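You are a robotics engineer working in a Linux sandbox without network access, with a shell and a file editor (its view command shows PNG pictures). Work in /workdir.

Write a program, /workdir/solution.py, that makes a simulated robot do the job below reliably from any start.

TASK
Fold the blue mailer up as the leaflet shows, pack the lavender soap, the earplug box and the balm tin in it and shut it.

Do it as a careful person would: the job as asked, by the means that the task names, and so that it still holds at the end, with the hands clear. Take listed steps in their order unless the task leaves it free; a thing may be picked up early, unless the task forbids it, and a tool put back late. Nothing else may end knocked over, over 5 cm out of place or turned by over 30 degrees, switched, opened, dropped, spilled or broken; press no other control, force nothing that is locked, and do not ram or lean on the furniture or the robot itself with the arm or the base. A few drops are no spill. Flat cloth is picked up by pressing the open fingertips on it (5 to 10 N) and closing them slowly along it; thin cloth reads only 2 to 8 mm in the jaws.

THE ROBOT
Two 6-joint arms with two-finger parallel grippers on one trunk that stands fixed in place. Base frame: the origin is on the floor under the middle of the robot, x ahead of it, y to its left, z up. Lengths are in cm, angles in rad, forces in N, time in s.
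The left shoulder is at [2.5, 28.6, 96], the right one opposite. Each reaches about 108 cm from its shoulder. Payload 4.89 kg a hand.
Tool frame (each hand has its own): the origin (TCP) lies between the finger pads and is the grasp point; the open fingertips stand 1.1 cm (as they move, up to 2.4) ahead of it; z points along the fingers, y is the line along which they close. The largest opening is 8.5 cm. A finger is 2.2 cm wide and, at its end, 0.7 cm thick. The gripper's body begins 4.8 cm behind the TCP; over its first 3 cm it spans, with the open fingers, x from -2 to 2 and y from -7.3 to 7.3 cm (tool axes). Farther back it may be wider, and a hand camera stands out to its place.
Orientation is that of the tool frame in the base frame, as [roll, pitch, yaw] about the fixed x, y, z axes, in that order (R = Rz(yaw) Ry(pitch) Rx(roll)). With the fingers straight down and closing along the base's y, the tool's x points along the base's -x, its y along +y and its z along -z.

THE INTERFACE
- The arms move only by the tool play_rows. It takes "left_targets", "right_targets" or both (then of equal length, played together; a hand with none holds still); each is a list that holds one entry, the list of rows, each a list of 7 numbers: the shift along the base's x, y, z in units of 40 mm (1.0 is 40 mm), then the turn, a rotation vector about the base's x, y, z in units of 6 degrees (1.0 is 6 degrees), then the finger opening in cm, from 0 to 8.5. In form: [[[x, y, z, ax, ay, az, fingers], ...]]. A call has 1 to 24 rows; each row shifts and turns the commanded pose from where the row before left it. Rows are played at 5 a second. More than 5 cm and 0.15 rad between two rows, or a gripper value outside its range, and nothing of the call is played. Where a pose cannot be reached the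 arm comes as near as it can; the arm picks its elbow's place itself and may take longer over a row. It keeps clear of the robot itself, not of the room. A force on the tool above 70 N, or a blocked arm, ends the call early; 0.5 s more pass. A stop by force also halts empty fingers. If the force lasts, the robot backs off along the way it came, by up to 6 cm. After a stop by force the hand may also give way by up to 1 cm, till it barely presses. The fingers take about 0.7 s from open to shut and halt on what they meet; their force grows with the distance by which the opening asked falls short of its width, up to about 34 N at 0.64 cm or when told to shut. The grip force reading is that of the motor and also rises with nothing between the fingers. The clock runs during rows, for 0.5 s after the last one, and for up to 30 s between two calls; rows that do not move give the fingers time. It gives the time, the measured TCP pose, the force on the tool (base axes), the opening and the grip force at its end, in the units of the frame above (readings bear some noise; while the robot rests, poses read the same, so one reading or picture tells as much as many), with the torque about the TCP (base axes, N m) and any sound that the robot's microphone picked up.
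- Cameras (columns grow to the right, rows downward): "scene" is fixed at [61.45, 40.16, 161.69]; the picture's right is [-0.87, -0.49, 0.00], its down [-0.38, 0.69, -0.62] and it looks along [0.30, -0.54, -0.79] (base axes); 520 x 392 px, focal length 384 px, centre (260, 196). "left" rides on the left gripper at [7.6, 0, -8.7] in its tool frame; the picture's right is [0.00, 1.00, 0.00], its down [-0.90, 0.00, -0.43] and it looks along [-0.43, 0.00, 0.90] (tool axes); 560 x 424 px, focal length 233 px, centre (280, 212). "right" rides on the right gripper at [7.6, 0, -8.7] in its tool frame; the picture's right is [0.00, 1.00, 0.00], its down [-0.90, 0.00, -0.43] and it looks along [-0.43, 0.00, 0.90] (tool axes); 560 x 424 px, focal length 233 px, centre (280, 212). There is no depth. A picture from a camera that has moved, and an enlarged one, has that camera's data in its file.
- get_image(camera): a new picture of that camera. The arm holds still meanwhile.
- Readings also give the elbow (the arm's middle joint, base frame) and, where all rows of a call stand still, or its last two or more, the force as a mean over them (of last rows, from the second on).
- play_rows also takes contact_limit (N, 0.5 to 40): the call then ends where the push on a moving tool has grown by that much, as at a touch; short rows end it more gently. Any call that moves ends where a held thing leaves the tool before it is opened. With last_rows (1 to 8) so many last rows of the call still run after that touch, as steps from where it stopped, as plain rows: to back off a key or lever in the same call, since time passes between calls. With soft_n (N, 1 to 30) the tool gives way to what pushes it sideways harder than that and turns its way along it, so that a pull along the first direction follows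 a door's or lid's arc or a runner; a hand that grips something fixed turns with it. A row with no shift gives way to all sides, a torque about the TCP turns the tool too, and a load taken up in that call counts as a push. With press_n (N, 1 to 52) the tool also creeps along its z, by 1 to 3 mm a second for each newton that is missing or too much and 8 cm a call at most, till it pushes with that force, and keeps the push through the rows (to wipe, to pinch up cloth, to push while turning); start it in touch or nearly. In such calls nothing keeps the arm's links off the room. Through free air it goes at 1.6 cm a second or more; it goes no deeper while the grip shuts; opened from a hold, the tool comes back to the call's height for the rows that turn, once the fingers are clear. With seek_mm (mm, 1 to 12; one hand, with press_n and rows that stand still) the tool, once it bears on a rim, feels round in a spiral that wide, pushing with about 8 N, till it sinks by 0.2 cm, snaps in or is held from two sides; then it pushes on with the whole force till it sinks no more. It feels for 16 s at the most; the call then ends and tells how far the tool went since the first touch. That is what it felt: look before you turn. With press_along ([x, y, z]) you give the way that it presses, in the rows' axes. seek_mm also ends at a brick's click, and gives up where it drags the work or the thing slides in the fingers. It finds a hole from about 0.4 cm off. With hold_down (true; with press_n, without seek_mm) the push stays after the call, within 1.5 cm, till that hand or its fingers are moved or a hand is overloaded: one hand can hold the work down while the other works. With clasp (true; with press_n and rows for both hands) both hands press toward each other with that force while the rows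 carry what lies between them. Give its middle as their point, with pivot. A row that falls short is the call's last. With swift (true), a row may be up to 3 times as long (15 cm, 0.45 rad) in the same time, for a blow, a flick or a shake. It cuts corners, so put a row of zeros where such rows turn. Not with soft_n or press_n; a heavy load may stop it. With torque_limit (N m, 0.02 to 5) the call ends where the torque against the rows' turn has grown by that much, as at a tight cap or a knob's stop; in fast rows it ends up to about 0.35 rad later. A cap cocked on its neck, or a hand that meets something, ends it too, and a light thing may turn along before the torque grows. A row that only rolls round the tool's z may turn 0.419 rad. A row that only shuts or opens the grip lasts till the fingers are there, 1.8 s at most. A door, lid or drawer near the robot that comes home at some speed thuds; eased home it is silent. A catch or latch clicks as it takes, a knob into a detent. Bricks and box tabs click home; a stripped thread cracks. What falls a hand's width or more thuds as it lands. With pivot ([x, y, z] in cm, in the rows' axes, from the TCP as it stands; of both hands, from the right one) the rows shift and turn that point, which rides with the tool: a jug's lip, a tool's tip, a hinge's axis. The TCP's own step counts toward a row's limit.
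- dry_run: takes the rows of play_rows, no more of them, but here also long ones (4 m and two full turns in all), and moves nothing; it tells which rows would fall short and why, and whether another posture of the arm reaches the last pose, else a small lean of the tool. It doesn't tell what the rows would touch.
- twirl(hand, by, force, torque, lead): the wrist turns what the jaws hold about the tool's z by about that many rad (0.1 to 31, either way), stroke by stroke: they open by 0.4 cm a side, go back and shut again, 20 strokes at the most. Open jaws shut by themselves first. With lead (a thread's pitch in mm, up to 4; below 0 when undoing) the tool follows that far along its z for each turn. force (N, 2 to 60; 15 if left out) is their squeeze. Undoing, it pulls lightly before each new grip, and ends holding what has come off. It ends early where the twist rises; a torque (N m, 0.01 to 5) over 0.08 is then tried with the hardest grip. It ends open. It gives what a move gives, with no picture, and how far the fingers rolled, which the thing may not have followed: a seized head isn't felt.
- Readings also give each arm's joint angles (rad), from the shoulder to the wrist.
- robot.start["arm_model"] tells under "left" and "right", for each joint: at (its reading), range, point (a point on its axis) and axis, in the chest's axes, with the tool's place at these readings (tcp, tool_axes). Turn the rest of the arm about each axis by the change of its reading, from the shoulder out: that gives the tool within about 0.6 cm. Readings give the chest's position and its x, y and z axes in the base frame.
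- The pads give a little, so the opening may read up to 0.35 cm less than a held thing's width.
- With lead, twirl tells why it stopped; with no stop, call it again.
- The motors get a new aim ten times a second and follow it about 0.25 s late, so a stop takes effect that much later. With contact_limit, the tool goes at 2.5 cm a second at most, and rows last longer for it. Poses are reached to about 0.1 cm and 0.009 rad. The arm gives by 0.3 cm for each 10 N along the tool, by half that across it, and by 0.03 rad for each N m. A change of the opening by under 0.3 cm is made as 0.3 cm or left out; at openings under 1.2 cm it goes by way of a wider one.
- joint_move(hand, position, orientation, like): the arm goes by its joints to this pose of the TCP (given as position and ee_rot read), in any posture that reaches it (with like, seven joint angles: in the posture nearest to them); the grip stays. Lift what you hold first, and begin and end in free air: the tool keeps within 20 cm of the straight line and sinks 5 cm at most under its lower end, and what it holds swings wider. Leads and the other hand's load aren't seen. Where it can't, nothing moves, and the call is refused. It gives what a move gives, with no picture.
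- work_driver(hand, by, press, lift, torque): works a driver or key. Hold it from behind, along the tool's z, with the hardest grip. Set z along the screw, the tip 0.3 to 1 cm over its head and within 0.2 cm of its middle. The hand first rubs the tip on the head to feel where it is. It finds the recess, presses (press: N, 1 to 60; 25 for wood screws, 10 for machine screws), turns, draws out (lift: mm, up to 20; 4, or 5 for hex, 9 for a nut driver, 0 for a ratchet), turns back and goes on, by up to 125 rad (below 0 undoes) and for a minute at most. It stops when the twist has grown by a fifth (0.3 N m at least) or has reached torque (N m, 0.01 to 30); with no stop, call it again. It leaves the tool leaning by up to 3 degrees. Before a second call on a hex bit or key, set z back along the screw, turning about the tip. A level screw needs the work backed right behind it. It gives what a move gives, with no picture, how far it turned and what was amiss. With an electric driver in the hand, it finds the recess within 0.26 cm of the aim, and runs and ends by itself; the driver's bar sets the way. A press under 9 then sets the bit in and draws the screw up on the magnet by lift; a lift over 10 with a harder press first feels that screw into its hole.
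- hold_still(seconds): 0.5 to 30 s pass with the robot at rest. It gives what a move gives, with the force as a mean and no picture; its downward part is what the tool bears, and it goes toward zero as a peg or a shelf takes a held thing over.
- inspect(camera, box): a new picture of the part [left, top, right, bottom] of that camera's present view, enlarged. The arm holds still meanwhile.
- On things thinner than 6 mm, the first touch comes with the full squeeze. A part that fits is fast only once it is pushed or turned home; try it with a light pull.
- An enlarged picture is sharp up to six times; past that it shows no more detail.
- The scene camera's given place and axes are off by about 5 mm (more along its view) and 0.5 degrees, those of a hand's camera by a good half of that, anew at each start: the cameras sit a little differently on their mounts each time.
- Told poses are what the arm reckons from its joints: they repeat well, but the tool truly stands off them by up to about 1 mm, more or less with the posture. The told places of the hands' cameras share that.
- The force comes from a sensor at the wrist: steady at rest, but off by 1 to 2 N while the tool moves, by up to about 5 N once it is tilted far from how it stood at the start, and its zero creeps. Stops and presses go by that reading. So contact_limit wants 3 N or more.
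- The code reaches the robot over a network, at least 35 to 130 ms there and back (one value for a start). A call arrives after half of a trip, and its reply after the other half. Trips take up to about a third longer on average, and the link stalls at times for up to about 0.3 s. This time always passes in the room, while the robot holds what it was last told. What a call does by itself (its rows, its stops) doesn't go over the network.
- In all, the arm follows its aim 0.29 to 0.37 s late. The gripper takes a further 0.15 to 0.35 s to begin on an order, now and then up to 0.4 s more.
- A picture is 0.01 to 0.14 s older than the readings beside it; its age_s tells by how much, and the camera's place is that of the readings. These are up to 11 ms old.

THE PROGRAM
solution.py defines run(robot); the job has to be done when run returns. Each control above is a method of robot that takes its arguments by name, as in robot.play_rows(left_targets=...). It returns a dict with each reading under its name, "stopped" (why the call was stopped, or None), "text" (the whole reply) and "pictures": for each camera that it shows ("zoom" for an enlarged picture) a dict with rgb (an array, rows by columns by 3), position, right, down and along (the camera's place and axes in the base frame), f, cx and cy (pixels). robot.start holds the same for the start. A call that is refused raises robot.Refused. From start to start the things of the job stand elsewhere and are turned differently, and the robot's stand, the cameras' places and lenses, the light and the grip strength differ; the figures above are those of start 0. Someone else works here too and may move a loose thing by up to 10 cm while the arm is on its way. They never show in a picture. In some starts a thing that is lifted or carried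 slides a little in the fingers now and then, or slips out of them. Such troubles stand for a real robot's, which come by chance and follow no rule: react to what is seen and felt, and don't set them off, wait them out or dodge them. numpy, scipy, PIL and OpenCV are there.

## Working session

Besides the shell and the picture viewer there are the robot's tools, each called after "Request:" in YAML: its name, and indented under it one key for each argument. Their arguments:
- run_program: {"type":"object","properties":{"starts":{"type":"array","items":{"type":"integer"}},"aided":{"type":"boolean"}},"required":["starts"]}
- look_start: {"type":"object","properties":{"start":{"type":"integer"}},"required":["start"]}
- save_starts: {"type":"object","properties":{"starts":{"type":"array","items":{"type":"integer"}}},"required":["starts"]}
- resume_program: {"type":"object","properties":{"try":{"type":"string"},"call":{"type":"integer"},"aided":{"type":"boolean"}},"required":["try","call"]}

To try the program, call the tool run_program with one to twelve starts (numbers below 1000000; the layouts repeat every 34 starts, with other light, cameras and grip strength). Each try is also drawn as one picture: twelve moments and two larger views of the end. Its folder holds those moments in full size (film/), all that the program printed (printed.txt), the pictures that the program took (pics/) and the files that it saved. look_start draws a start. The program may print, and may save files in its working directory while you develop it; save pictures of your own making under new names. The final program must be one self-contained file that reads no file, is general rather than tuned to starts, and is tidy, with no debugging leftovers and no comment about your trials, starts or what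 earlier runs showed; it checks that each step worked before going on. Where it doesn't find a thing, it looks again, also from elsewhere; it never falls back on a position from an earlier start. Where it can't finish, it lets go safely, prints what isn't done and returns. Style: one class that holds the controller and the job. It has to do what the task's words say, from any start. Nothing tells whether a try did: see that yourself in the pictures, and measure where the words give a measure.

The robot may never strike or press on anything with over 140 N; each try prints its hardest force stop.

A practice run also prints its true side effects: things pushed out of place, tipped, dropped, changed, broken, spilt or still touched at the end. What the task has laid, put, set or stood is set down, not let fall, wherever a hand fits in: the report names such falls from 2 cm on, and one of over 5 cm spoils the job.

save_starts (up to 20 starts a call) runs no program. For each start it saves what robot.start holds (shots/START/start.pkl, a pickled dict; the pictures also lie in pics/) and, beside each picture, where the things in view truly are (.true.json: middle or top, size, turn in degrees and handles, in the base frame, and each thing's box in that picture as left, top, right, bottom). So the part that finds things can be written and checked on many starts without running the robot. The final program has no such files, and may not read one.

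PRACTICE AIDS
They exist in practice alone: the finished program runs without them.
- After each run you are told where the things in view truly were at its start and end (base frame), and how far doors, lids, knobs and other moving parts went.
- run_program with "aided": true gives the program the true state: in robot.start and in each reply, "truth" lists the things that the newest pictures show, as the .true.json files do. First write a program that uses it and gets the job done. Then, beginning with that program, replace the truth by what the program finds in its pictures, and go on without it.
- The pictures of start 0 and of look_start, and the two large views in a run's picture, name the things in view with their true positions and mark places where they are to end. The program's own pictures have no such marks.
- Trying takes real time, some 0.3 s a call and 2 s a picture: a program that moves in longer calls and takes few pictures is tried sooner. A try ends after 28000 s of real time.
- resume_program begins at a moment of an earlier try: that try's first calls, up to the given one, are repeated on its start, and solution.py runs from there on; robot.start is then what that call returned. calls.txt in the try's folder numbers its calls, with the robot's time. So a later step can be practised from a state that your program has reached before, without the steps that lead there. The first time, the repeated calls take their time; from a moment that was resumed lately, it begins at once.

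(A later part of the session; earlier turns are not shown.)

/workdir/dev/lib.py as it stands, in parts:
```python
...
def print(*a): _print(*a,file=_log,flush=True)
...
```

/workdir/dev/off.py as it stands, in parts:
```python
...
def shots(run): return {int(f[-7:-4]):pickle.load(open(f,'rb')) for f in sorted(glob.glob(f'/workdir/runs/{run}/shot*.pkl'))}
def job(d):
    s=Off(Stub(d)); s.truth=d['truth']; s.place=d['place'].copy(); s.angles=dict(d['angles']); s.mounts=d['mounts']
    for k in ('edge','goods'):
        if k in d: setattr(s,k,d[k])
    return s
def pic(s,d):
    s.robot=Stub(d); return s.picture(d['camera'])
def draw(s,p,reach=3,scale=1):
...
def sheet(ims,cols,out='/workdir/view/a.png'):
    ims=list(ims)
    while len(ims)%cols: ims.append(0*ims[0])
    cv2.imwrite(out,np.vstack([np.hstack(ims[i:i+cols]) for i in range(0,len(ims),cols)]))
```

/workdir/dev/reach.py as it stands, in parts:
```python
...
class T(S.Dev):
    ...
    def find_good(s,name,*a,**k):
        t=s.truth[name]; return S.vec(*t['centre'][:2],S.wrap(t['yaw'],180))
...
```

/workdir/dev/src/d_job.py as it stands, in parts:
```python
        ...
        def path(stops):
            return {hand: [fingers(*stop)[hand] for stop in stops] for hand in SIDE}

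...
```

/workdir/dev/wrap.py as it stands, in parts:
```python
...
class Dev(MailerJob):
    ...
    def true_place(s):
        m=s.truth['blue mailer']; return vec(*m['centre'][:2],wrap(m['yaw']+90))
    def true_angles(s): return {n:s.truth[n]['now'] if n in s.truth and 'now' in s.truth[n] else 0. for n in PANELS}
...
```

```bash
cd /workdir && cut -c1-230 runs/032_start4/log.txt; tail -25 runs/032_start21/log.txt | cut -c1-230; cat runs/032_start4/printed.txt
```

```text
== step 0 survey #0
   share 1.00
#12 t=11 done |  | d 0.0 -0.0 -0 | L 1 -2 -2 w0.00 R -2 -1 -1 w0.00
== step 1 raise_back_wall #12
   share 1.00
#22 t=27 look  |  | d 0.0 -0.0 0 | L 0 -2 -2 w0.00 R -2 0 -1 w0.00
   share 1.00
#32 t=41 look  |  | d -0.0 -0.0 0 | L 1 -2 -3 w0.00 R -2 -0 -1 w0.00
#40 t=53 held | FW=-6 BW=6 L=4 | d -0.1 -0.0 1 | L 2 1 25 w8.57 R -1 -1 -1 w0.00
#42 t=62 back wall over | FW=-7 BW=135 L=-10 | d -0.0 0.1 2 | L 3 -0 27 w8.57 R 6 -0 7 w0.00
   share 0.99
#48 t=80 look BW=73 L=3 | BW=74 | d -0.0 -0.0 -0 | L 1 -2 -2 w0.00 R -2 -0 -1 w0.00
#48 t=80 done | BW=74 | d -0.0 -0.0 -0 | L 1 -2 -2 w0.00 R -2 -0 -1 w0.00
== step 2 raise_front_wall #48
#54 t=88 held | BW=74 | d -0.0 -0.0 -0 | L 0 -2 -2 w0.00 R -9 -3 31 w8.57
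#56 t=95 front wall over | FW=136 BW=74 LFE=-3 RFE=-3 | d 0.1 -0.0 -0 | L -8 -2 6 w0.00 R -5 -2 30 w8.57
   share 0.98
#62 t=110 look FW=80 BW=73 L=3 | FW=80 BW=74 | d 0.0 -0.1 0 | L 1 -3 -2 w0.00 R -1 -0 -0 w0.00
#62 t=110 done | FW=80 BW=74 | d 0.0 -0.1 0 | L 1 -3 -2 w0.00 R -1 -0 -0 w0.00
== step 3 lock_right_side #62
#66 t=118 held | FW=80 BW=74 | d 0.0 -0.1 0 | L 1 -1 -2 w0.00 R -7 -2 27 w8.57
#68 t=127 ear over | FW=69 BW=74 LFE=163 | d 0.0 -0.1 0 | L 2 -1 -1 w0.00 R -6 -2 28 w8.57
#72 t=140 ear over | FW=69 BW=64 LFE=96 LBE=169 | d 0.0 -0.1 0 | L -1 -1 -3 w0.00 R -6 -1 28 w8.57
#80 t=166 round ears | FW=80 BW=75 LFE=95 LBE=98 | d 0.0 -0.1 0 | L 0 -1 1 w4.01 R -3 -2 25 w8.57
#83 t=171 drawn down | FW=92 BW=88 LFE=88 LBE=88 | d 0.0 -0.1 0 | L -4 2 19 w0.32 R -2 -2 24 w8.57
   share 0.96
#86 t=177 look FW=94 BW=88 LFE=90 LBE=90 | FW=92 BW=88 LFE=88 LBE=88 | d -0.1 -0.0 0 | L -3 1 18 w0.32 R -2 -1 -1 w0.00
#88 t=186 ear over | FW=92 BW=88 LFE=88 LBE=89 RFE=172 | d 0.1 0.1 1 | L -1 -0 17 w0.32 R 0 -1 0 w0.00
#92 t=199 ear over | FW=92 BW=88 LFE=88 LBE=88 RFE=100 RBE=172 | d -0.0 -0.0 0 | L -1 -1 17 w0.32 R -3 -2 0 w0.00
#96 t=214 side up | FW=92 BW=88 LFE=89 LBE=91 RFE=100 RBE=99 ROW=90 | d 1.2 0.2 8 | L 4 0 17 w0.40 R -4 -4 -3 w0.00
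#98 t=218 eased | FW=92 BW=87 LFE=88 LBE=89 RFE=100 RBE=99 ROW=88 RWT=3 RIW=3 | d 0.3 0.1 2 | L 0 0 -0 w0.32 R -0 -0 0 w6.99
#99 t=223 rolled | FW=91 BW=86 LFE=90 LBE=90 RFE=94 RBE=92 ROW=90 RWT=98 RIW=52 | d 0.2 0.1 1 | L 0 -1 -0 w0.32 R -1 1 2 w3.33
   #100 None heard: click
#100 t=228 astride | FW=90 BW=86 LFE=92 LBE=92 RFE=90 RBE=90 ROW=90 RWT=80 RIW=100 | d 0.1 0.3 0 | L 1 0 -0 w0.32 R -2 1 7 w0.97
#101 t=229 seated | FW=90 BW=86 LFE=91 LBE=91 RFE=90 RBE=90 ROW=90 RWT=91 RIW=88 | d 0.1 0.3 0 | L 1 0 0 w0.32 R -4 -1 14 w1.31
#102 t=231 squeezed | FW=90 BW=86 LFE=92 LBE=92 RFE=90 RBE=90 ROW=90 RWT=92 RIW=88 | d 0.1 0.3 0 | L -0 2 -1 w0.32 R -1 -6 15 w1.01
#102 t=231 done | FW=90 BW=86 LFE=92 LBE=92 RFE=90 RBE=90 ROW=90 RWT=92 RIW=88 | d 0.1 0.3 0 | L -0 2 -1 w0.32 R -1 -6 15 w1.01
== step 4 lock_left_side #102
   share 0.96
#106 t=239 look FW=91 BW=86 L=3 LFE=90 LBE=90 RFE=90 RBE=90 ROW=90 RWT=90 RIW=90 | FW=90 BW=88 LFE=92 LBE=92 RFE=90 RBE=89 ROW=90 RWT=92 RIW=88 | d 0.0 -0.1 0 | L 0 -3 -3 w0.00 R 0 -1 14 w0.97
#108 t=248 side up | FW=90 BW=88 LFE=92 LBE=92 LOW=88 RFE=90 RBE=90 ROW=90 RWT=92 RIW=88 | d 0.1 -0.1 -1 | L 0 -1 -3 w0.00 R 0 -0 14 w0.97
#110 t=255 rolled | FW=90 BW=88 LFE=92 LBE=92 LOW=90 LWT=99 LIW=50 RFE=90 RBE=89 ROW=90 RWT=92 RIW=88 | d 0.0 -0.1 0 | L 1 -2 2 w3.36 R 1 -0 14 w0.91
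   #111 None heard: click
#111 t=259 astride | FW=90 BW=88 LFE=90 LBE=90 LOW=90 LWT=80 LIW=100 RFE=90 RBE=90 ROW=90 RWT=92 RIW=88 | d 0.0 -0.1 0 | L -0 -1 7 w0.97 R 2 0 13 w0.91
#112 t=261 seated | FW=90 BW=88 LFE=90 LBE=90 LOW=90 LWT=88 LIW=92 RFE=90 RBE=90 ROW=90 RWT=92 RIW=88 | d 0.0 -0.1 0 | L -1 -1 10 w1.27 R 2 0 12 w0.91
#113 t=263 squeezed | FW=90 BW=88 LFE=90 LBE=90 LOW=90 LWT=89 LIW=92 RFE=90 RBE=90 ROW=90 RWT=92 RIW=88 | d 0.0 -0.1 0 | L -2 6 10 w0.91 R 1 -1 14 w0.91
#113 t=263 done | FW=90 BW=88 LFE=90 LBE=90 LOW=90 LWT=89 LIW=92 RFE=90 RBE=90 ROW=90 RWT=92 RIW=88 | d 0.0 -0.1 0 | L -2 6 10 w0.91 R 1 -1 14 w0.91
== step 5 move_tray_back #113
#117 t=271 both | FW=90 BW=88 LFE=90 LBE=90 LOW=90 LWT=89 LIW=92 RFE=90 RBE=90 ROW=90 RWT=92 RIW=89 | d 0.0 0.1 0 | L -0 2 -0 w0.97 R 0 -3 0 w0.97
   share 0.97
#125 t=284 look FW=90 BW=88 L=3 LFE=90 LBE=90 LOW=89 LWT=90 LIW=90 RFE=90 RBE=90 ROW=89 RWT=90 RIW=90 | FW=90 BW=88 LFE=90 LBE=90 LOW=90 LWT=88 LIW=91 RFE=90 RBE=90 ROW=90 RWT=91 RIW=89 | d -0.0 -0.1 0 | L 1 -2 -2 w0.00 R -1 -1 -1
#125 t=284 done | FW=90 BW=88 LFE=90 LBE=90 LOW=90 LWT=88 LIW=91 RFE=90 RBE=90 ROW=90 RWT=91 RIW=89 | d -0.0 -0.1 0 | L 1 -2 -2 w0.00 R -1 -1 -1 w0.00
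== step 6 <lambda> #125
#128 t=288 lavender soap seen [77.68 28.13 63.78] | FW=90 BW=88 LFE=90 LBE=90 LOW=90 LWT=88 LIW=91 RFE=90 RBE=90 ROW=90 RWT=91 RIW=89 | d -0.0 -0.1 0 | L -1 -1 0 w7.24 R -1 -0 -1 w0.00
#130 t=290 lavender soap seen [77.66 28.2  63.79] | FW=90 BW=88 LFE=90 LBE=90 LOW=90 LWT=88 LIW=91 RFE=90 RBE=90 ROW=90 RWT=91 RIW=89 | d -0.0 -0.1 0 | L -0 -0 1 w7.24 R -1 0 -1 w0.00
   #132 stopped in row 9 (left hand): the force on the tool changed by as much as was asked; the c 
#132 t=294 ground 1.15 | FW=90 BW=88 LFE=90 LBE=90 LOW=90 LWT=88 LIW=91 RFE=90 RBE=90 ROW=90 RWT=91 RIW=89 | d -0.0 -0.1 0 | L -0 -0 2 w7.24 R -1 -0 -1 w0.00
#134 t=297 gripped | FW=90 BW=88 LFE=90 LBE=90 LOW=90 LWT=88 LIW=91 RFE=90 RBE=90 ROW=90 RWT=91 RIW=89 | d -0.0 -0.1 0 | L -0 -1 -0 w4.81 R -1 -0 -1 w0.00
#138 t=303 held None at [64.12 -3.8  76.4 ] | FW=90 BW=89 LFE=90 LBE=90 LOW=90 LWT=88 LIW=91 RFE=90 RBE=90 ROW=90 RWT=91 RIW=89 | d -0.0 -0.1 0 | L 0 -0 -1 w4.81 R -1 -0 -1 w0.00
   #140 stopped in row 7 (left hand): the force on the tool changed by as much as was asked; the c 
#140 t=307 down | FW=90 BW=89 LFE=90 LBE=90 LOW=90 LWT=88 LIW=91 RFE=90 RBE=90 ROW=90 RWT=91 RIW=89 | d -0.0 -0.1 0 | L -0 -0 1 w4.81 R -1 -0 -1 w0.00
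#146 t=317 in tray [65.21 -3.8   0.02] | FW=90 BW=89 LFE=90 LBE=90 LOW=90 LWT=88 LIW=91 RFE=90 RBE=90 ROW=90 RWT=91 RIW=89 | d -0.0 -0.1 0 | L -0 -0 0 w8.51 R -1 -1 -1 w0.00
   share 0.98
#149 t=321 look FW=90 BW=88 L=3 LFE=90 LBE=90 LOW=89 LWT=90 LIW=90 RFE=85 RBE=84 ROW=89 RWT=90 RIW=90 | FW=90 BW=89 LFE=90 LBE=90 LOW=90 LWT=88 LIW=91 RFE=90 RBE=90 ROW=90 RWT=91 RIW=89 | d -0.0 -0.1 0 | L 1 -2 -2 w0.00 R -1 -0 -1
#149 t=321 done | FW=90 BW=89 LFE=90 LBE=90 LOW=90 LWT=88 LIW=91 RFE=90 RBE=90 ROW=90 RWT=91 RIW=89 | d -0.0 -0.1 0 | L 1 -2 -2 w0.00 R -1 -0 -1 w0.00
== step 7 <lambda> #149
#152 t=327 earplug box seen [69.78 32.05 63.27] | FW=90 BW=89 LFE=90 LBE=90 LOW=90 LWT=88 LIW=91 RFE=90 RBE=90 ROW=90 RWT=91 RIW=89 | d -0.0 -0.1 0 | L -0 -1 0 w6.04 R -1 -0 -1 w0.00
#154 t=328 earplug box seen [69.79 32.03 63.7 ] | FW=90 BW=89 LFE=90 LBE=90 LOW=90 LWT=88 LIW=91 RFE=90 RBE=90 ROW=90 RWT=91 RIW=89 | d -0.0 -0.1 0 | L -1 -0 1 w6.04 R -2 -0 -1 w0.00
   #156 stopped in row 9 (left hand): the force on the tool changed by as much as was asked; the c 
#156 t=332 ground 1.14 | FW=90 BW=89 LFE=90 LBE=90 LOW=90 LWT=88 LIW=91 RFE=90 RBE=90 ROW=90 RWT=91 RIW=89 | d -0.0 -0.1 0 | L -0 -1 3 w6.04 R -2 -0 -1 w0.00
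#158 t=335 gripped | FW=90 BW=89 LFE=90 LBE=90 LOW=90 LWT=88 LIW=91 RFE=90 RBE=90 ROW=90 RWT=91 RIW=89 | d -0.0 -0.1 0 | L -0 -0 0 w3.51 R -2 -0 -1 w0.00
#162 t=340 held None at [64.11 -3.82 76.4 ] | FW=90 BW=89 LFE=90 LBE=90 LOW=90 LWT=88 LIW=91 RFE=90 RBE=90 ROW=90 RWT=91 RIW=89 | d -0.0 -0.1 0 | L 0 -0 -1 w3.51 R -2 -0 -1 w0.00
   #164 stopped in row 8 (left hand): the force on the tool changed by as much as was asked; the c 
#164 t=344 down | FW=90 BW=89 LFE=90 LBE=90 LOW=90 LWT=88 LIW=91 RFE=90 RBE=90 ROW=90 RWT=91 RIW=89 | d -0.0 -0.1 0 | L 0 -1 1 w3.51 R -1 -0 -1 w0.00
#170 t=354 in tray [65.31 -3.78 -1.66] | FW=90 BW=89 LFE=90 LBE=90 LOW=90 LWT=88 LIW=91 RFE=90 RBE=90 ROW=90 RWT=91 RIW=89 | d -0.0 -0.1 0 | L 0 -1 -0 w8.51 R -1 -0 -1 w0.00
   share 0.97
#173 t=358 look FW=90 BW=88 L=3 LFE=90 LBE=90 LOW=89 LWT=90 LIW=90 RFE=84 RBE=83 ROW=89 RWT=90 RIW=90 | FW=90 BW=89 LFE=90 LBE=90 LOW=90 LWT=88 LIW=91 RFE=90 RBE=90 ROW=90 RWT=91 RIW=89 | d -0.0 -0.1 0 | L 1 -2 -2 w0.00 R -1 -0 -1
#173 t=358 done | FW=90 BW=89 LFE=90 LBE=90 LOW=90 LWT=88 LIW=91 RFE=90 RBE=90 ROW=90 RWT=91 RIW=89 | d -0.0 -0.1 0 | L 1 -2 -2 w0.00 R -1 -0 -1 w0.00
== step 8 <lambda> #173
#176 t=364 balm tin seen [ 86.19 -35.44  74.51] | FW=90 BW=89 LFE=90 LBE=90 LOW=90 LWT=88 LIW=91 RFE=90 RBE=90 ROW=90 RWT=91 RIW=89 | d -0.0 -0.1 0 | L 1 -2 -2 w0.00 R -0 -0 0 w6.69
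#178 t=365 balm tin seen [ 86.21 -35.44  89.9 ] | FW=90 BW=89 LFE=90 LBE=90 LOW=90 LWT=88 LIW=91 RFE=90 RBE=90 ROW=90 RWT=91 RIW=89 | d -0.0 -0.1 0 | L 1 -2 -2 w0.00 R -0 0 0 w6.69
   #180 stopped in row 8 (right hand): the force on the tool changed by as much as was asked; the  
#180 t=369 ground 1.08 | FW=90 BW=89 LFE=90 LBE=90 LOW=90 LWT=88 LIW=91 RFE=90 RBE=90 ROW=90 RWT=91 RIW=89 | d -0.0 -0.1 0 | L 0 -2 -3 w0.00 R 0 0 1 w6.73
#182 t=372 gripped | FW=90 BW=89 LFE=90 LBE=90 LOW=90 LWT=88 LIW=91 RFE=90 RBE=90 ROW=90 RWT=91 RIW=89 | d -0.0 -0.1 0 | L 1 -2 -2 w0.00 R -0 0 -0 w4.28
#186 t=377 held [64.06 -3.79 -0.59] at [64.11 -3.81 76.4 ] | FW=90 BW=89 LFE=90 LBE=90 LOW=90 LWT=88 LIW=91 RFE=90 RBE=90 ROW=90 RWT=91 RIW=89 | d -0.0 -0.1 0 | L 1 -3 -2 w0.00 R 0 -0 -0 w4.28
   #188 stopped in row 8 (right hand): the force on the tool changed by as much as was asked; the  
#188 t=381 down | FW=90 BW=89 LFE=90 LBE=90 LOW=90 LWT=88 LIW=91 RFE=90 RBE=90 ROW=90 RWT=91 RIW=89 | d -0.0 -0.1 0 | L 1 -2 -2 w0.00 R -0 -0 1 w4.28
#194 t=392 in tray [ 65.36  -3.83 -30.19] | FW=90 BW=89 LFE=90 LBE=90 LOW=90 LWT=88 LIW=91 RFE=90 RBE=90 ROW=90 RWT=91 RIW=89 | d -0.0 -0.1 0 | L 1 -2 -2 w0.00 R -0 0 0 w8.51
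   share 0.97
#197 t=395 look FW=90 BW=88 L=3 LFE=85 LBE=90 LOW=89 LWT=90 LIW=90 RFE=83 RBE=82 ROW=89 RWT=91 RIW=90 | FW=90 BW=89 LFE=90 LBE=90 LOW=90 LWT=88 LIW=91 RFE=90 RBE=90 ROW=90 RWT=91 RIW=89 | d -0.0 -0.1 0 | L 1 -2 -2 w0.00 R -2 -0 -1
#197 t=395 done | FW=90 BW=89 LFE=90 LBE=90 LOW=90 LWT=88 LIW=91 RFE=90 RBE=90 ROW=90 RWT=91 RIW=89 | d -0.0 -0.1 0 | L 1 -2 -2 w0.00 R -2 -0 -1 w0.00
== step 9 crease_flap #197
#205 t=413 flap turned | FW=90 BW=90 F=80 LFE=90 LBE=90 LOW=90 LWT=88 LIW=91 RFE=90 RBE=90 ROW=90 RWT=92 RIW=89 | d 0.1 0.2 -1 | L -0 -4 -2 w0.32 R 2 1 2 w0.97
#211 t=428 flap over | FW=90 BW=90 L=5 F=130 LFE=90 LBE=90 LOW=90 LWT=88 LIW=91 RFE=90 RBE=90 ROW=90 RWT=92 RIW=89 | d -0.0 0.1 0 | L -0 -1 1 w0.00 R 0 -1 4 w0.97
   share 0.97
#215 t=438 look FW=90 BW=88 L=4 F=74 LFE=85 LBE=86 LOW=90 LWT=90 LIW=90 RFE=83 RBE=82 ROW=89 RWT=91 RIW=90 | FW=90 BW=90 F=75 LFE=90 LBE=90 LOW=90 LWT=88 LIW=91 RFE=90 RBE=90 ROW=90 RWT=92 RIW=89 | d -0.0 -0.1 -1 | L 0 -2 -2 w0.00
#215 t=438 done | FW=90 BW=90 F=75 LFE=90 LBE=90 LOW=90 LWT=88 LIW=91 RFE=90 RBE=90 ROW=90 RWT=92 RIW=89 | d -0.0 -0.1 -1 | L 0 -2 -2 w0.00 R -3 -2 6 w0.97
== step 10 <lambda> #215
#217 t=446 wing over | FW=90 BW=90 L=-4 F=75 LFE=90 LBE=90 LWg=152 LOW=90 LWT=88 LIW=91 RFE=90 RBE=90 ROW=90 RWT=92 RIW=88 | d 0.1 -0.1 -1 | L 0 2 -2 w0.00 R -2 -3 5 w0.97
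   share 0.99
#221 t=456 look FW=91 BW=87 F=73 LFE=85 LBE=84 LWg=158 LOW=90 LWT=90 LIW=90 RFE=83 RBE=82 ROW=89 RWT=91 RIW=90 | FW=90 BW=90 F=72 LFE=90 LBE=90 LWg=86 LOW=90 LWT=88 LIW=91 RFE=90 RBE=90 ROW=90 RWT=92 RIW=88 | d 0.1 -0.1 0 | L 1 -2
Traceback (most recent call last):
  File "solution.py", line 1164, in go
    log(f'== step {i} {getattr(step,"__name__","")} #{s.n}'); step(); s.note('done')
                                                              ~~~~^^
  File "solution.py", line 1124, in <lambda>
    lambda: self.crease_wing("left"), lambda: self.crease_wing("right"), self.shut]
            ~~~~~~~~~~~~~~~~^^^^^^^^
  File "solution.py", line 1054, in crease_wing
    self.expect(f"{hand} wing", 75, 115)
    ~~~~~~~~~~~^^^^^^^^^^^^^^^^^^^^^^^^^
  File "solution.py", line 1115, in expect
    raise RuntimeError(f"the {panel} stands at {self.angles[panel]:.0f} degrees")
RuntimeError: the left wing stands at 158 degrees

#221 t=456 FAILED | FW=90 BW=90 F=72 LFE=90 LBE=90 LWg=86 LOW=90 LWT=88 LIW=91 RFE=90 RBE=90 ROW=90 RWT=92 RIW=88 | d 0.1 -0.1 0 | L 1 -2 -3 w0.00 R 2 -1 4 w0.97
== step 9 crease_flap #187
#195 t=410 flap turned | FW=90 BW=90 F=80 LFE=90 LBE=90 LOW=90 LWT=87 LIW=92 RFE=90 RBE=90 ROW=90 RWT=92 RIW=88 | d 0.1 0.2 -1 | L -3 -3 4 w0.32 R 0 1 3 w0.96
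#201 t=428 flap over | FW=90 BW=90 L=5 F=128 LFE=90 LBE=90 LOW=90 LWT=87 LIW=92 RFE=90 RBE=90 ROW=90 RWT=92 RIW=88 | d 0.0 0.1 -1 | L -2 -1 4 w0.00 R -0 -1 5 w0.96
   share 0.95
#205 t=438 look FW=91 BW=87 L=6 F=71 LFE=83 LBE=82 LOW=90 LWT=91 LIW=90 RFE=90 RBE=84 ROW=88 RWT=91 RIW=90 | FW=90 BW=90 F=74 LFE=90 LBE=90 LOW=90 LWT=87 LIW=92 RFE=90 RBE=90 ROW=90 RWT=92 RIW=88 | d 0.1 -0.0 -1 | L -2 -0 2 w0.00 
#205 t=438 done | FW=90 BW=90 F=74 LFE=90 LBE=90 LOW=90 LWT=87 LIW=92 RFE=90 RBE=90 ROW=90 RWT=92 RIW=88 | d 0.1 -0.0 -1 | L -2 -0 2 w0.00 R -2 -1 5 w0.96
== step 10 <lambda> #205
#207 t=446 wing over | FW=90 BW=90 L=-4 F=74 LFE=90 LBE=90 LWg=149 LOW=90 LWT=87 LIW=92 RFE=90 RBE=90 ROW=90 RWT=93 RIW=88 | d 0.2 -0.0 -1 | L -3 3 4 w0.00 R -1 -4 4 w0.99
   share 0.98
#211 t=456 look FW=91 BW=87 F=70 LFE=83 LBE=82 LWg=142 LOW=90 LWT=91 LIW=90 RFE=90 RBE=84 ROW=89 RWT=91 RIW=90 | FW=90 BW=90 F=71 LFE=90 LBE=90 LWg=85 LOW=90 LWT=87 LIW=92 RFE=90 RBE=90 ROW=90 RWT=92 RIW=88 | d 0.2 0.0 -0 | L -2 -
Traceback (most recent call last):
  File "solution.py", line 1164, in go
    log(f'== step {i} {getattr(step,"__name__","")} #{s.n}'); step(); s.note('done')
                                                              ~~~~^^
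  File "solution.py", line 1124, in <lambda>
    lambda: self.crease_wing("left"), lambda: self.crease_wing("right"), self.shut]
            ~~~~~~~~~~~~~~~~^^^^^^^^
  File "solution.py", line 1054, in crease_wing
    self.expect(f"{hand} wing", 75, 115)
    ~~~~~~~~~~~^^^^^^^^^^^^^^^^^^^^^^^^^
  File "solution.py", line 1115, in expect
    raise RuntimeError(f"the {panel} stands at {self.angles[panel]:.0f} degrees")
RuntimeError: the left wing stands at 142 degrees

#211 t=456 FAILED | FW=90 BW=90 F=71 LFE=90 LBE=90 LWg=85 LOW=90 LWT=87 LIW=92 RFE=90 RBE=90 ROW=90 RWT=92 RIW=88 | d 0.2 0.0 -0 | L -2 -1 2 w0.00 R -2 -1 5 w0.96
```

View /workdir/runs/032_start4/film.png

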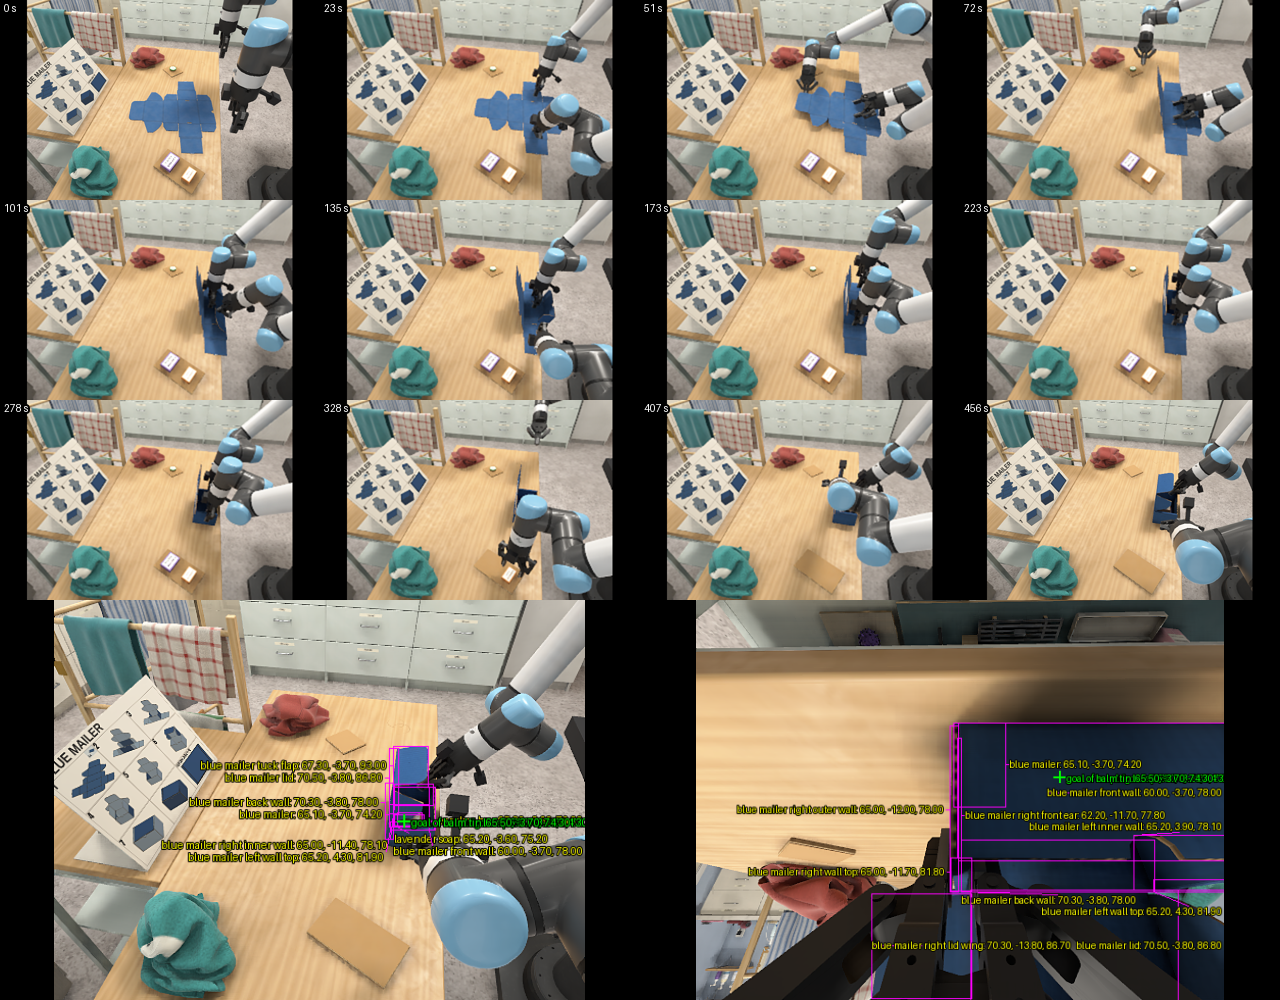

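```bash
cd /workdir && python3 - <<'E'
import sys; sys.path.insert(0,'/workdir/dev')
from off import *
ims=[]
for run,ks in (('032_start4',(215,221,197,196,86,106)),):
    D=shots(run); print(list(D))
    for k in ks:
        d=D[k]; s=job(d); p=pic(s,d); s.place=s.true_place(); s.angles=s.true_angles(); ims.append(draw(s,p))
sheet(ims,3)
E
```

```text
[1, 2, 3, 5, 6, 8, 9, 11, 12, 14, 15, 21, 22, 24, 25, 31, 32, 34, 35, 47, 48, 50, 51, 61, 62, 64, 86, 106, 124, 125, 128, 130, 137, 138, 145, 148, 149, 152, 154, 161, 162, 169, 172, 173, 176, 178, 185, 186, 193, 196, 197, 199, 215, 221, 222, 223, 224]
```

View /workdir/view/a.png

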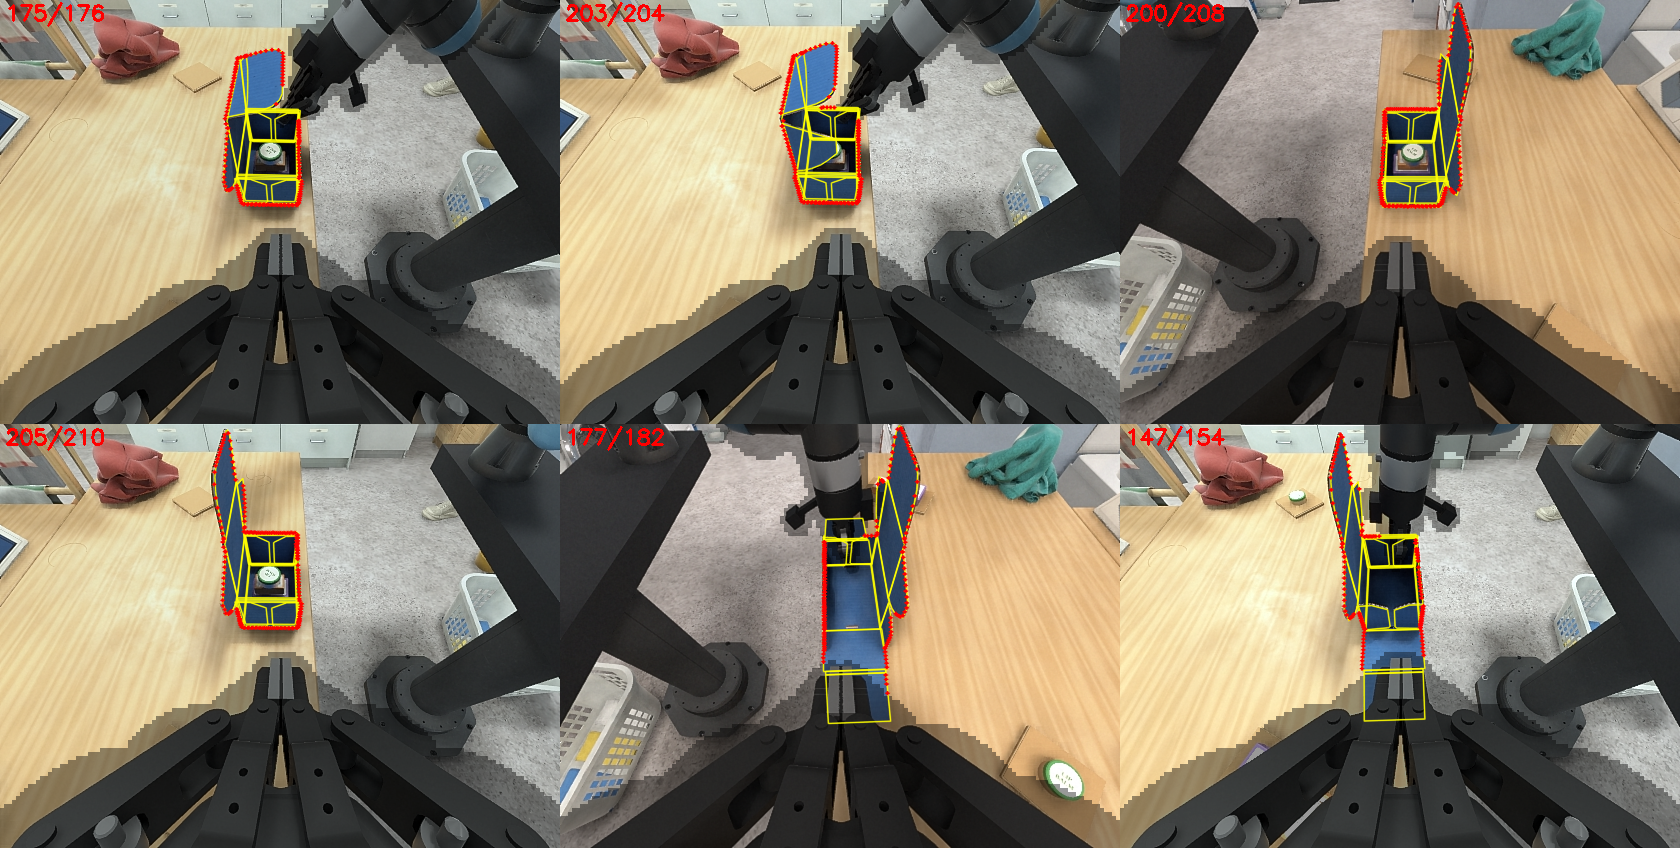

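```bash
cd /workdir && grep -n "side up\|eased\|rolled\|astride\|seated\|drawn\|round ears\|wall over\|ear over" runs/032_start21/log.txt | cut -c1-200; python3 - <<'E'
import sys; sys.path.insert(0,'/workdir/dev')
from off import *
ims=[]
D=shots('032_start4')
for k in (14,34,35,50,51,64,138,162,199):
    d=D[k]; s=job(d); p=pic(s,d); ims.append(draw(s,p,6))
sheet(ims,3)
E
```

```text
8:#32 t=50 back wall over | FW=-6 BW=135 L=-9 | d -0.0 0.1 1 | L 3 2 23 w8.56 R 6 -0 5 w0.00
14:#46 t=81 front wall over | FW=136 BW=73 LFE=-3 RFE=-3 | d 0.1 0.1 0 | L -4 -1 4 w0.00 R -5 -2 28 w8.56
20:#58 t=112 ear over | FW=71 BW=73 LFE=163 | d 0.1 0.1 -1 | L -1 0 3 w0.00 R -6 0 25 w8.56
21:#62 t=126 ear over | FW=71 BW=63 LFE=94 LBE=169 | d 0.1 0.1 -1 | L -3 0 3 w0.00 R -5 0 25 w8.56
22:#70 t=151 round ears | FW=80 BW=75 LFE=94 LBE=98 | d 0.1 0.1 -1 | L -1 -0 0 w4.00 R -2 -0 23 w8.56
23:#73 t=156 drawn down | FW=93 BW=88 LFE=92 LBE=92 | d 0.1 0.1 -1 | L -5 2 16 w0.32 R -1 -0 21 w8.56
26:#78 t=172 ear over | FW=93 BW=88 LFE=92 LBE=92 RFE=171 | d 0.2 -0.0 1 | L -1 2 15 w0.32 R 0 -0 0 w0.00
27:#82 t=185 ear over | FW=93 BW=88 LFE=92 LBE=92 RFE=98 RBE=172 | d -0.0 -0.1 0 | L -1 1 14 w0.32 R -3 -1 0 w0.00
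28:#86 t=200 side up | FW=93 BW=88 LFE=91 LBE=92 RFE=98 RBE=100 ROW=90 | d 0.5 -0.1 3 | L 0 -0 13 w0.35 R -2 -3 0 w0.00
29:#88 t=205 eased | FW=92 BW=88 LFE=91 LBE=91 RFE=98 RBE=100 ROW=87 RWT=4 RIW=3 | d 0.4 0.2 1 | L 1 0 -1 w0.32 R -0 -1 1 w7.01
30:#89 t=210 rolled | FW=91 BW=87 LFE=90 LBE=90 RFE=96 RBE=94 ROW=90 RWT=98 RIW=50 | d 0.3 0.1 0 | L -0 -1 -1 w0.29 R -0 1 2 w3.36
31:#90 t=214 astride | FW=91 BW=87 LFE=88 LBE=89 RFE=89 RBE=90 ROW=89 RWT=83 RIW=85 | d 0.3 -0.0 0 | L 0 -3 -0 w0.32 R -0 6 16 w2.16
33:#91 t=218 seated | FW=90 BW=86 LFE=90 LBE=90 RFE=90 RBE=90 ROW=90 RWT=93 RIW=86 | d 0.3 0.1 0 | L 0 -1 -1 w0.32 R 0 -1 3 w1.28
39:#98 t=237 side up | FW=90 BW=88 LFE=91 LBE=92 LOW=88 RFE=90 RBE=90 ROW=90 RWT=93 RIW=87 | d 0.3 -0.1 -1 | L -1 0 0 w0.00 R 2 0 9 w0.96
40:#100 t=244 rolled | FW=90 BW=88 LFE=91 LBE=91 LOW=90 LWT=99 LIW=48 RFE=90 RBE=90 ROW=90 RWT=93 RIW=87 | d 0.2 -0.1 -0 | L -0 -2 2 w3.36 R 2 1 10 w0.91
41:#101 t=249 astride | FW=90 BW=88 LFE=90 LBE=90 LOW=90 LWT=77 LIW=103 RFE=90 RBE=90 ROW=90 RWT=93 RIW=87 | d 0.3 -0.1 -0 | L -2 0 9 w0.96 R 2 1 9 w0.91
43:#102 t=251 seated | FW=90 BW=88 LFE=90 LBE=90 LOW=90 LWT=84 LIW=96 RFE=90 RBE=90 ROW=90 RWT=93 RIW=87 | d 0.2 -0.1 -0 | L -1 -0 6 w1.28 R -0 0 10 w0.91
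```

View /workdir/view/a.png

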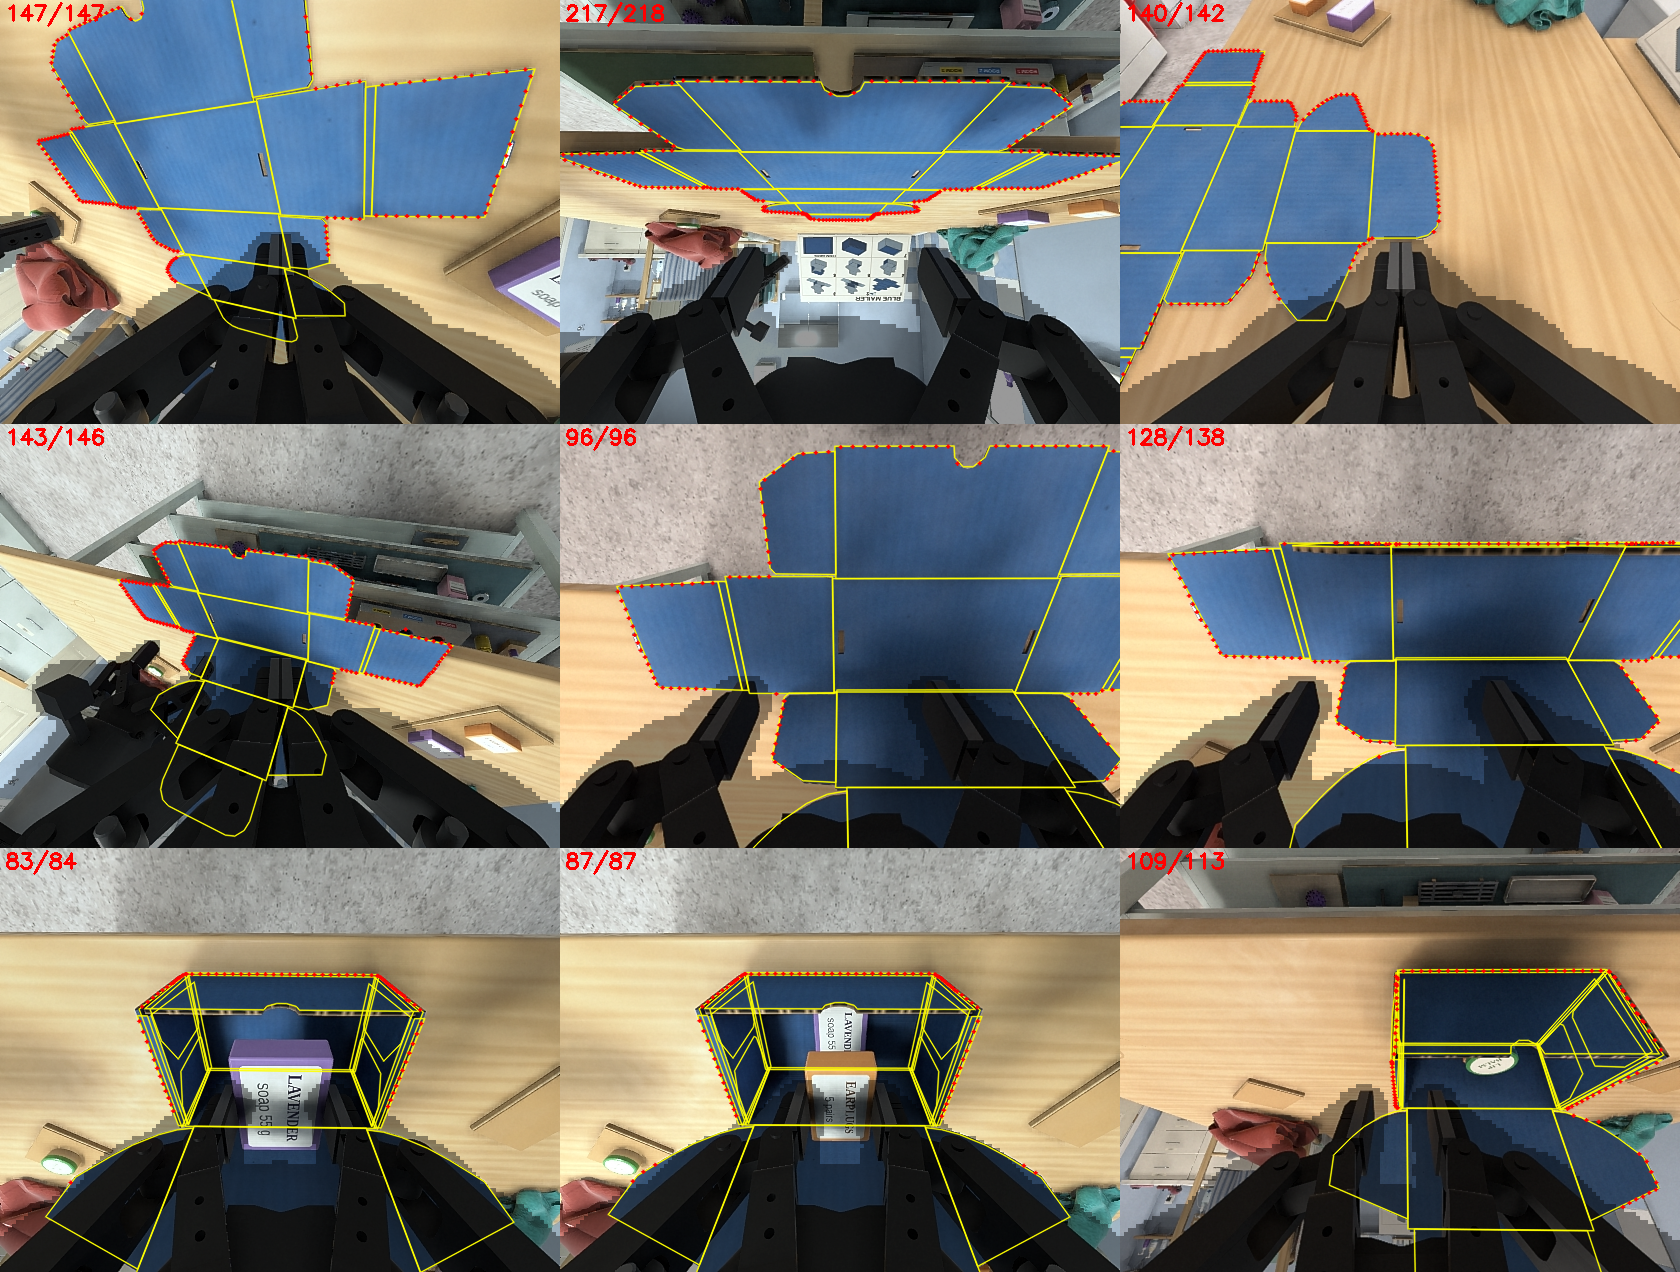

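```bash
cd /workdir && sed -n 28,46p runs/032_start21/log.txt | cut -c1-250; grep -n "held \(None\|\[\)\|in tray\|ground" runs/032_start21/log.txt | cut -c1-70; python3 - <<'E'
import sys; sys.path.insert(0,'/workdir/dev')
from off import *
for run,ks in (('032_start4',((138,'lavender soap',12.3),(162,'earplug box',12.2),(186,'balm tin',12.2),(145,'lavender soap',2.1),(169,'earplug box',3.8),(193,'balm tin',5.5))),):
    D=shots(run)
    for k,n,top in ks:
        d=D[k]; s=job(d); p=pic(s,d); s.find_good(n,[p],top)
        print(k,n,d['truth'][n]['centre'],[(round(a,2),b) for a,b in sorted(s.dev_found,key=lambda c:c[0])[:4]])
        if k in(138,162): print(np.uint8(p['rgb'][225:300:8,250:320:8].min(2)))
E
```

```text
#86 t=200 side up | FW=93 BW=88 LFE=91 LBE=92 RFE=98 RBE=100 ROW=90 | d 0.5 -0.1 3 | L 0 -0 13 w0.35 R -2 -3 0 w0.00
#88 t=205 eased | FW=92 BW=88 LFE=91 LBE=91 RFE=98 RBE=100 ROW=87 RWT=4 RIW=3 | d 0.4 0.2 1 | L 1 0 -1 w0.32 R -0 -1 1 w7.01
#89 t=210 rolled | FW=91 BW=87 LFE=90 LBE=90 RFE=96 RBE=94 ROW=90 RWT=98 RIW=50 | d 0.3 0.1 0 | L -0 -1 -1 w0.29 R -0 1 2 w3.36
#90 t=214 astride | FW=91 BW=87 LFE=88 LBE=89 RFE=89 RBE=90 ROW=89 RWT=83 RIW=85 | d 0.3 -0.0 0 | L 0 -3 -0 w0.32 R -0 6 16 w2.16
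   #91 stopped in row 6 (right hand): the held thing left the tool; the commanded pose is now the heard: click
#91 t=218 seated | FW=90 BW=86 LFE=90 LBE=90 RFE=90 RBE=90 ROW=90 RWT=93 RIW=86 | d 0.3 0.1 0 | L 0 -1 -1 w0.32 R 0 -1 3 w1.28
#92 t=220 squeezed | FW=90 BW=86 LFE=91 LBE=91 RFE=90 RBE=90 ROW=90 RWT=93 RIW=87 | d 0.2 0.2 0 | L -1 2 -0 w0.32 R 4 -5 11 w0.99
#92 t=220 done | FW=90 BW=86 LFE=91 LBE=91 RFE=90 RBE=90 ROW=90 RWT=93 RIW=87 | d 0.2 0.2 0 | L -1 2 -0 w0.32 R 4 -5 11 w0.99
== step 4 lock_left_side #92
   share 0.93
#96 t=228 look FW=91 BW=87 L=3 LFE=90 LBE=90 RFE=90 RBE=90 ROW=90 RWT=90 RIW=90 | FW=90 BW=88 LFE=91 LBE=92 RFE=90 RBE=90 ROW=90 RWT=93 RIW=87 | d 0.2 -0.0 -0 | L -2 -1 2 w0.00 R 1 -2 12 w0.96
#98 t=237 side up | FW=90 BW=88 LFE=91 LBE=92 LOW=88 RFE=90 RBE=90 ROW=90 RWT=93 RIW=87 | d 0.3 -0.1 -1 | L -1 0 0 w0.00 R 2 0 9 w0.96
#100 t=244 rolled | FW=90 BW=88 LFE=91 LBE=91 LOW=90 LWT=99 LIW=48 RFE=90 RBE=90 ROW=90 RWT=93 RIW=87 | d 0.2 -0.1 -0 | L -0 -2 2 w3.36 R 2 1 10 w0.91
#101 t=249 astride | FW=90 BW=88 LFE=90 LBE=90 LOW=90 LWT=77 LIW=103 RFE=90 RBE=90 ROW=90 RWT=93 RIW=87 | d 0.3 -0.1 -0 | L -2 0 9 w0.96 R 2 1 9 w0.91
   #102 None heard: click
#102 t=251 seated | FW=90 BW=88 LFE=90 LBE=90 LOW=90 LWT=84 LIW=96 RFE=90 RBE=90 ROW=90 RWT=93 RIW=87 | d 0.2 -0.1 -0 | L -1 -0 6 w1.28 R -0 0 10 w0.91
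#103 t=252 squeezed | FW=90 BW=88 LFE=90 LBE=90 LOW=90 LWT=85 LIW=95 RFE=90 RBE=90 ROW=90 RWT=93 RIW=87 | d 0.2 -0.1 -0 | L -2 6 7 w0.96 R 1 -3 10 w0.91
#103 t=252 done | FW=90 BW=88 LFE=90 LBE=90 LOW=90 LWT=85 LIW=95 RFE=90 RBE=90 ROW=90 RWT=93 RIW=87 | d 0.2 -0.1 -0 | L -2 6 7 w0.96 R 1 -3 10 w0.91
== step 5 move_tray_back #103
55:#122 t=285 ground 1.13 | FW=90 BW=88 LFE=90 LBE=90 LOW=90 LWT=87 LI
57:#128 t=294 held None at [69.08 -4.02 76.4 ] | FW=90 BW=89 LFE=90 LB
60:#136 t=309 in tray [70.23 -4.11 -0.72] | FW=90 BW=89 LFE=90 LBE=90 
68:#146 t=326 ground 1.12 | FW=90 BW=89 LFE=90 LBE=90 LOW=90 LWT=87 LI
70:#152 t=336 held None at [69.11 -4.03 76.4 ] | FW=90 BW=89 LFE=90 LB
73:#160 t=351 in tray [70.3  -3.97 -0.53] | FW=90 BW=89 LFE=90 LBE=90 
81:#170 t=365 ground 1.06 | FW=90 BW=89 LFE=90 LBE=90 LOW=90 LWT=87 LI
83:#176 t=375 held None at [69.11 -4.05 76.4 ] | FW=90 BW=89 LFE=90 LB
86:#184 t=388 in tray [70.49 -4.08 43.29] | FW=90 BW=89 LFE=90 LBE=90 
138 lavender soap [63.8, -3.8, 85.2] [(1.0, None), (np.float64(2.72), array([63.55, -3.8 ,  0.29])), (np.float64(3.42), array([63.56, -3.83, -0.12])), (np.float64(6.83), array([ 68.37, -20.22,  81.64]))]
[[231 229 228 225 226 230 226 227 223]
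 [228 232 227 227 228 248 224 217 213]
 [221 237 199 216 216 213  59 186 181]
 [186 186 195 171 179  29 200 156 140]
 [ 76  76  89 114 109  22   8  79  74]
 [104 120 124 104  92  92  19  71  70]
 [123 123 115 103  94  14  64  83  78]
 [170 146 139 114 105  23 116 108  57]
 [216 212 203 188 181 199 165 142  64]
 [246 230 230 226 218 206 187 164  77]]
162 earplug box [63.9, -3.7, 85.2] [(1.0, None), (np.float64(1.94), array([63.15, -3.75,  0.16])), (np.float64(2.08), array([63.83, -3.76,  0.16])), (np.float64(2.11), array([ 54.25, -10.54,  89.93]))]
[[103 109 103 105 108 103  99  97  96]
 [103 235 229 228 227 248 221 217  98]
 [ 92 213 211 202 200 212 193 181  69]
 [ 28 103  54 135 129 112 129 121  39]
 [ 10  55  23  91  95  17  74  64  45]
 [ 13  64  44  94  85  83  71  32  45]
 [ 52  94  90  98  86  42  83  37  48]
 [ 46 203 182 169 138 116 117  53  52]
 [ 46 217 224 216 180 163 158  61  58]
 [ 45  40  42  41  43  44  43  43  46]]
186 balm tin [64.0, -3.8, 85.2] [(np.float64(0.41), array([64.06, -3.79, -0.59])), (1.0, None), (np.float64(3.79), array([64.05, -3.91, -4.22])), (np.float64(7.61), array([63.54, -3.76,  4.28]))]
145 lavender soap [65.2, -3.7, 75.2] [(np.float64(0.08), array([65.21, -3.8 ,  0.02])), (np.float64(0.12), array([65.22, -3.8 , -0.22])), (np.float64(0.27), array([65.16, -3.81, -0.22])), (np.float64(0.32), array([65.15, -3.8 , -0.22]))]
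169 earplug box [65.3, -3.7, 76.9] [(np.float64(0.06), array([65.31, -3.78, -1.66])), (np.float64(0.16), array([65.28, -3.76, -1.37])), (np.float64(0.26), array([65.25, -3.77, -0.06])), (1.0, None)]
193 balm tin [65.3, -3.9, 78.6] [(np.float64(0.25), array([ 65.36,  -3.83, -30.19])), (np.float64(0.32), array([65.36, -3.79, 89.68])), (1.0, None), (np.float64(9.98), array([64.92, -3.73, 80.5 ]))]
```

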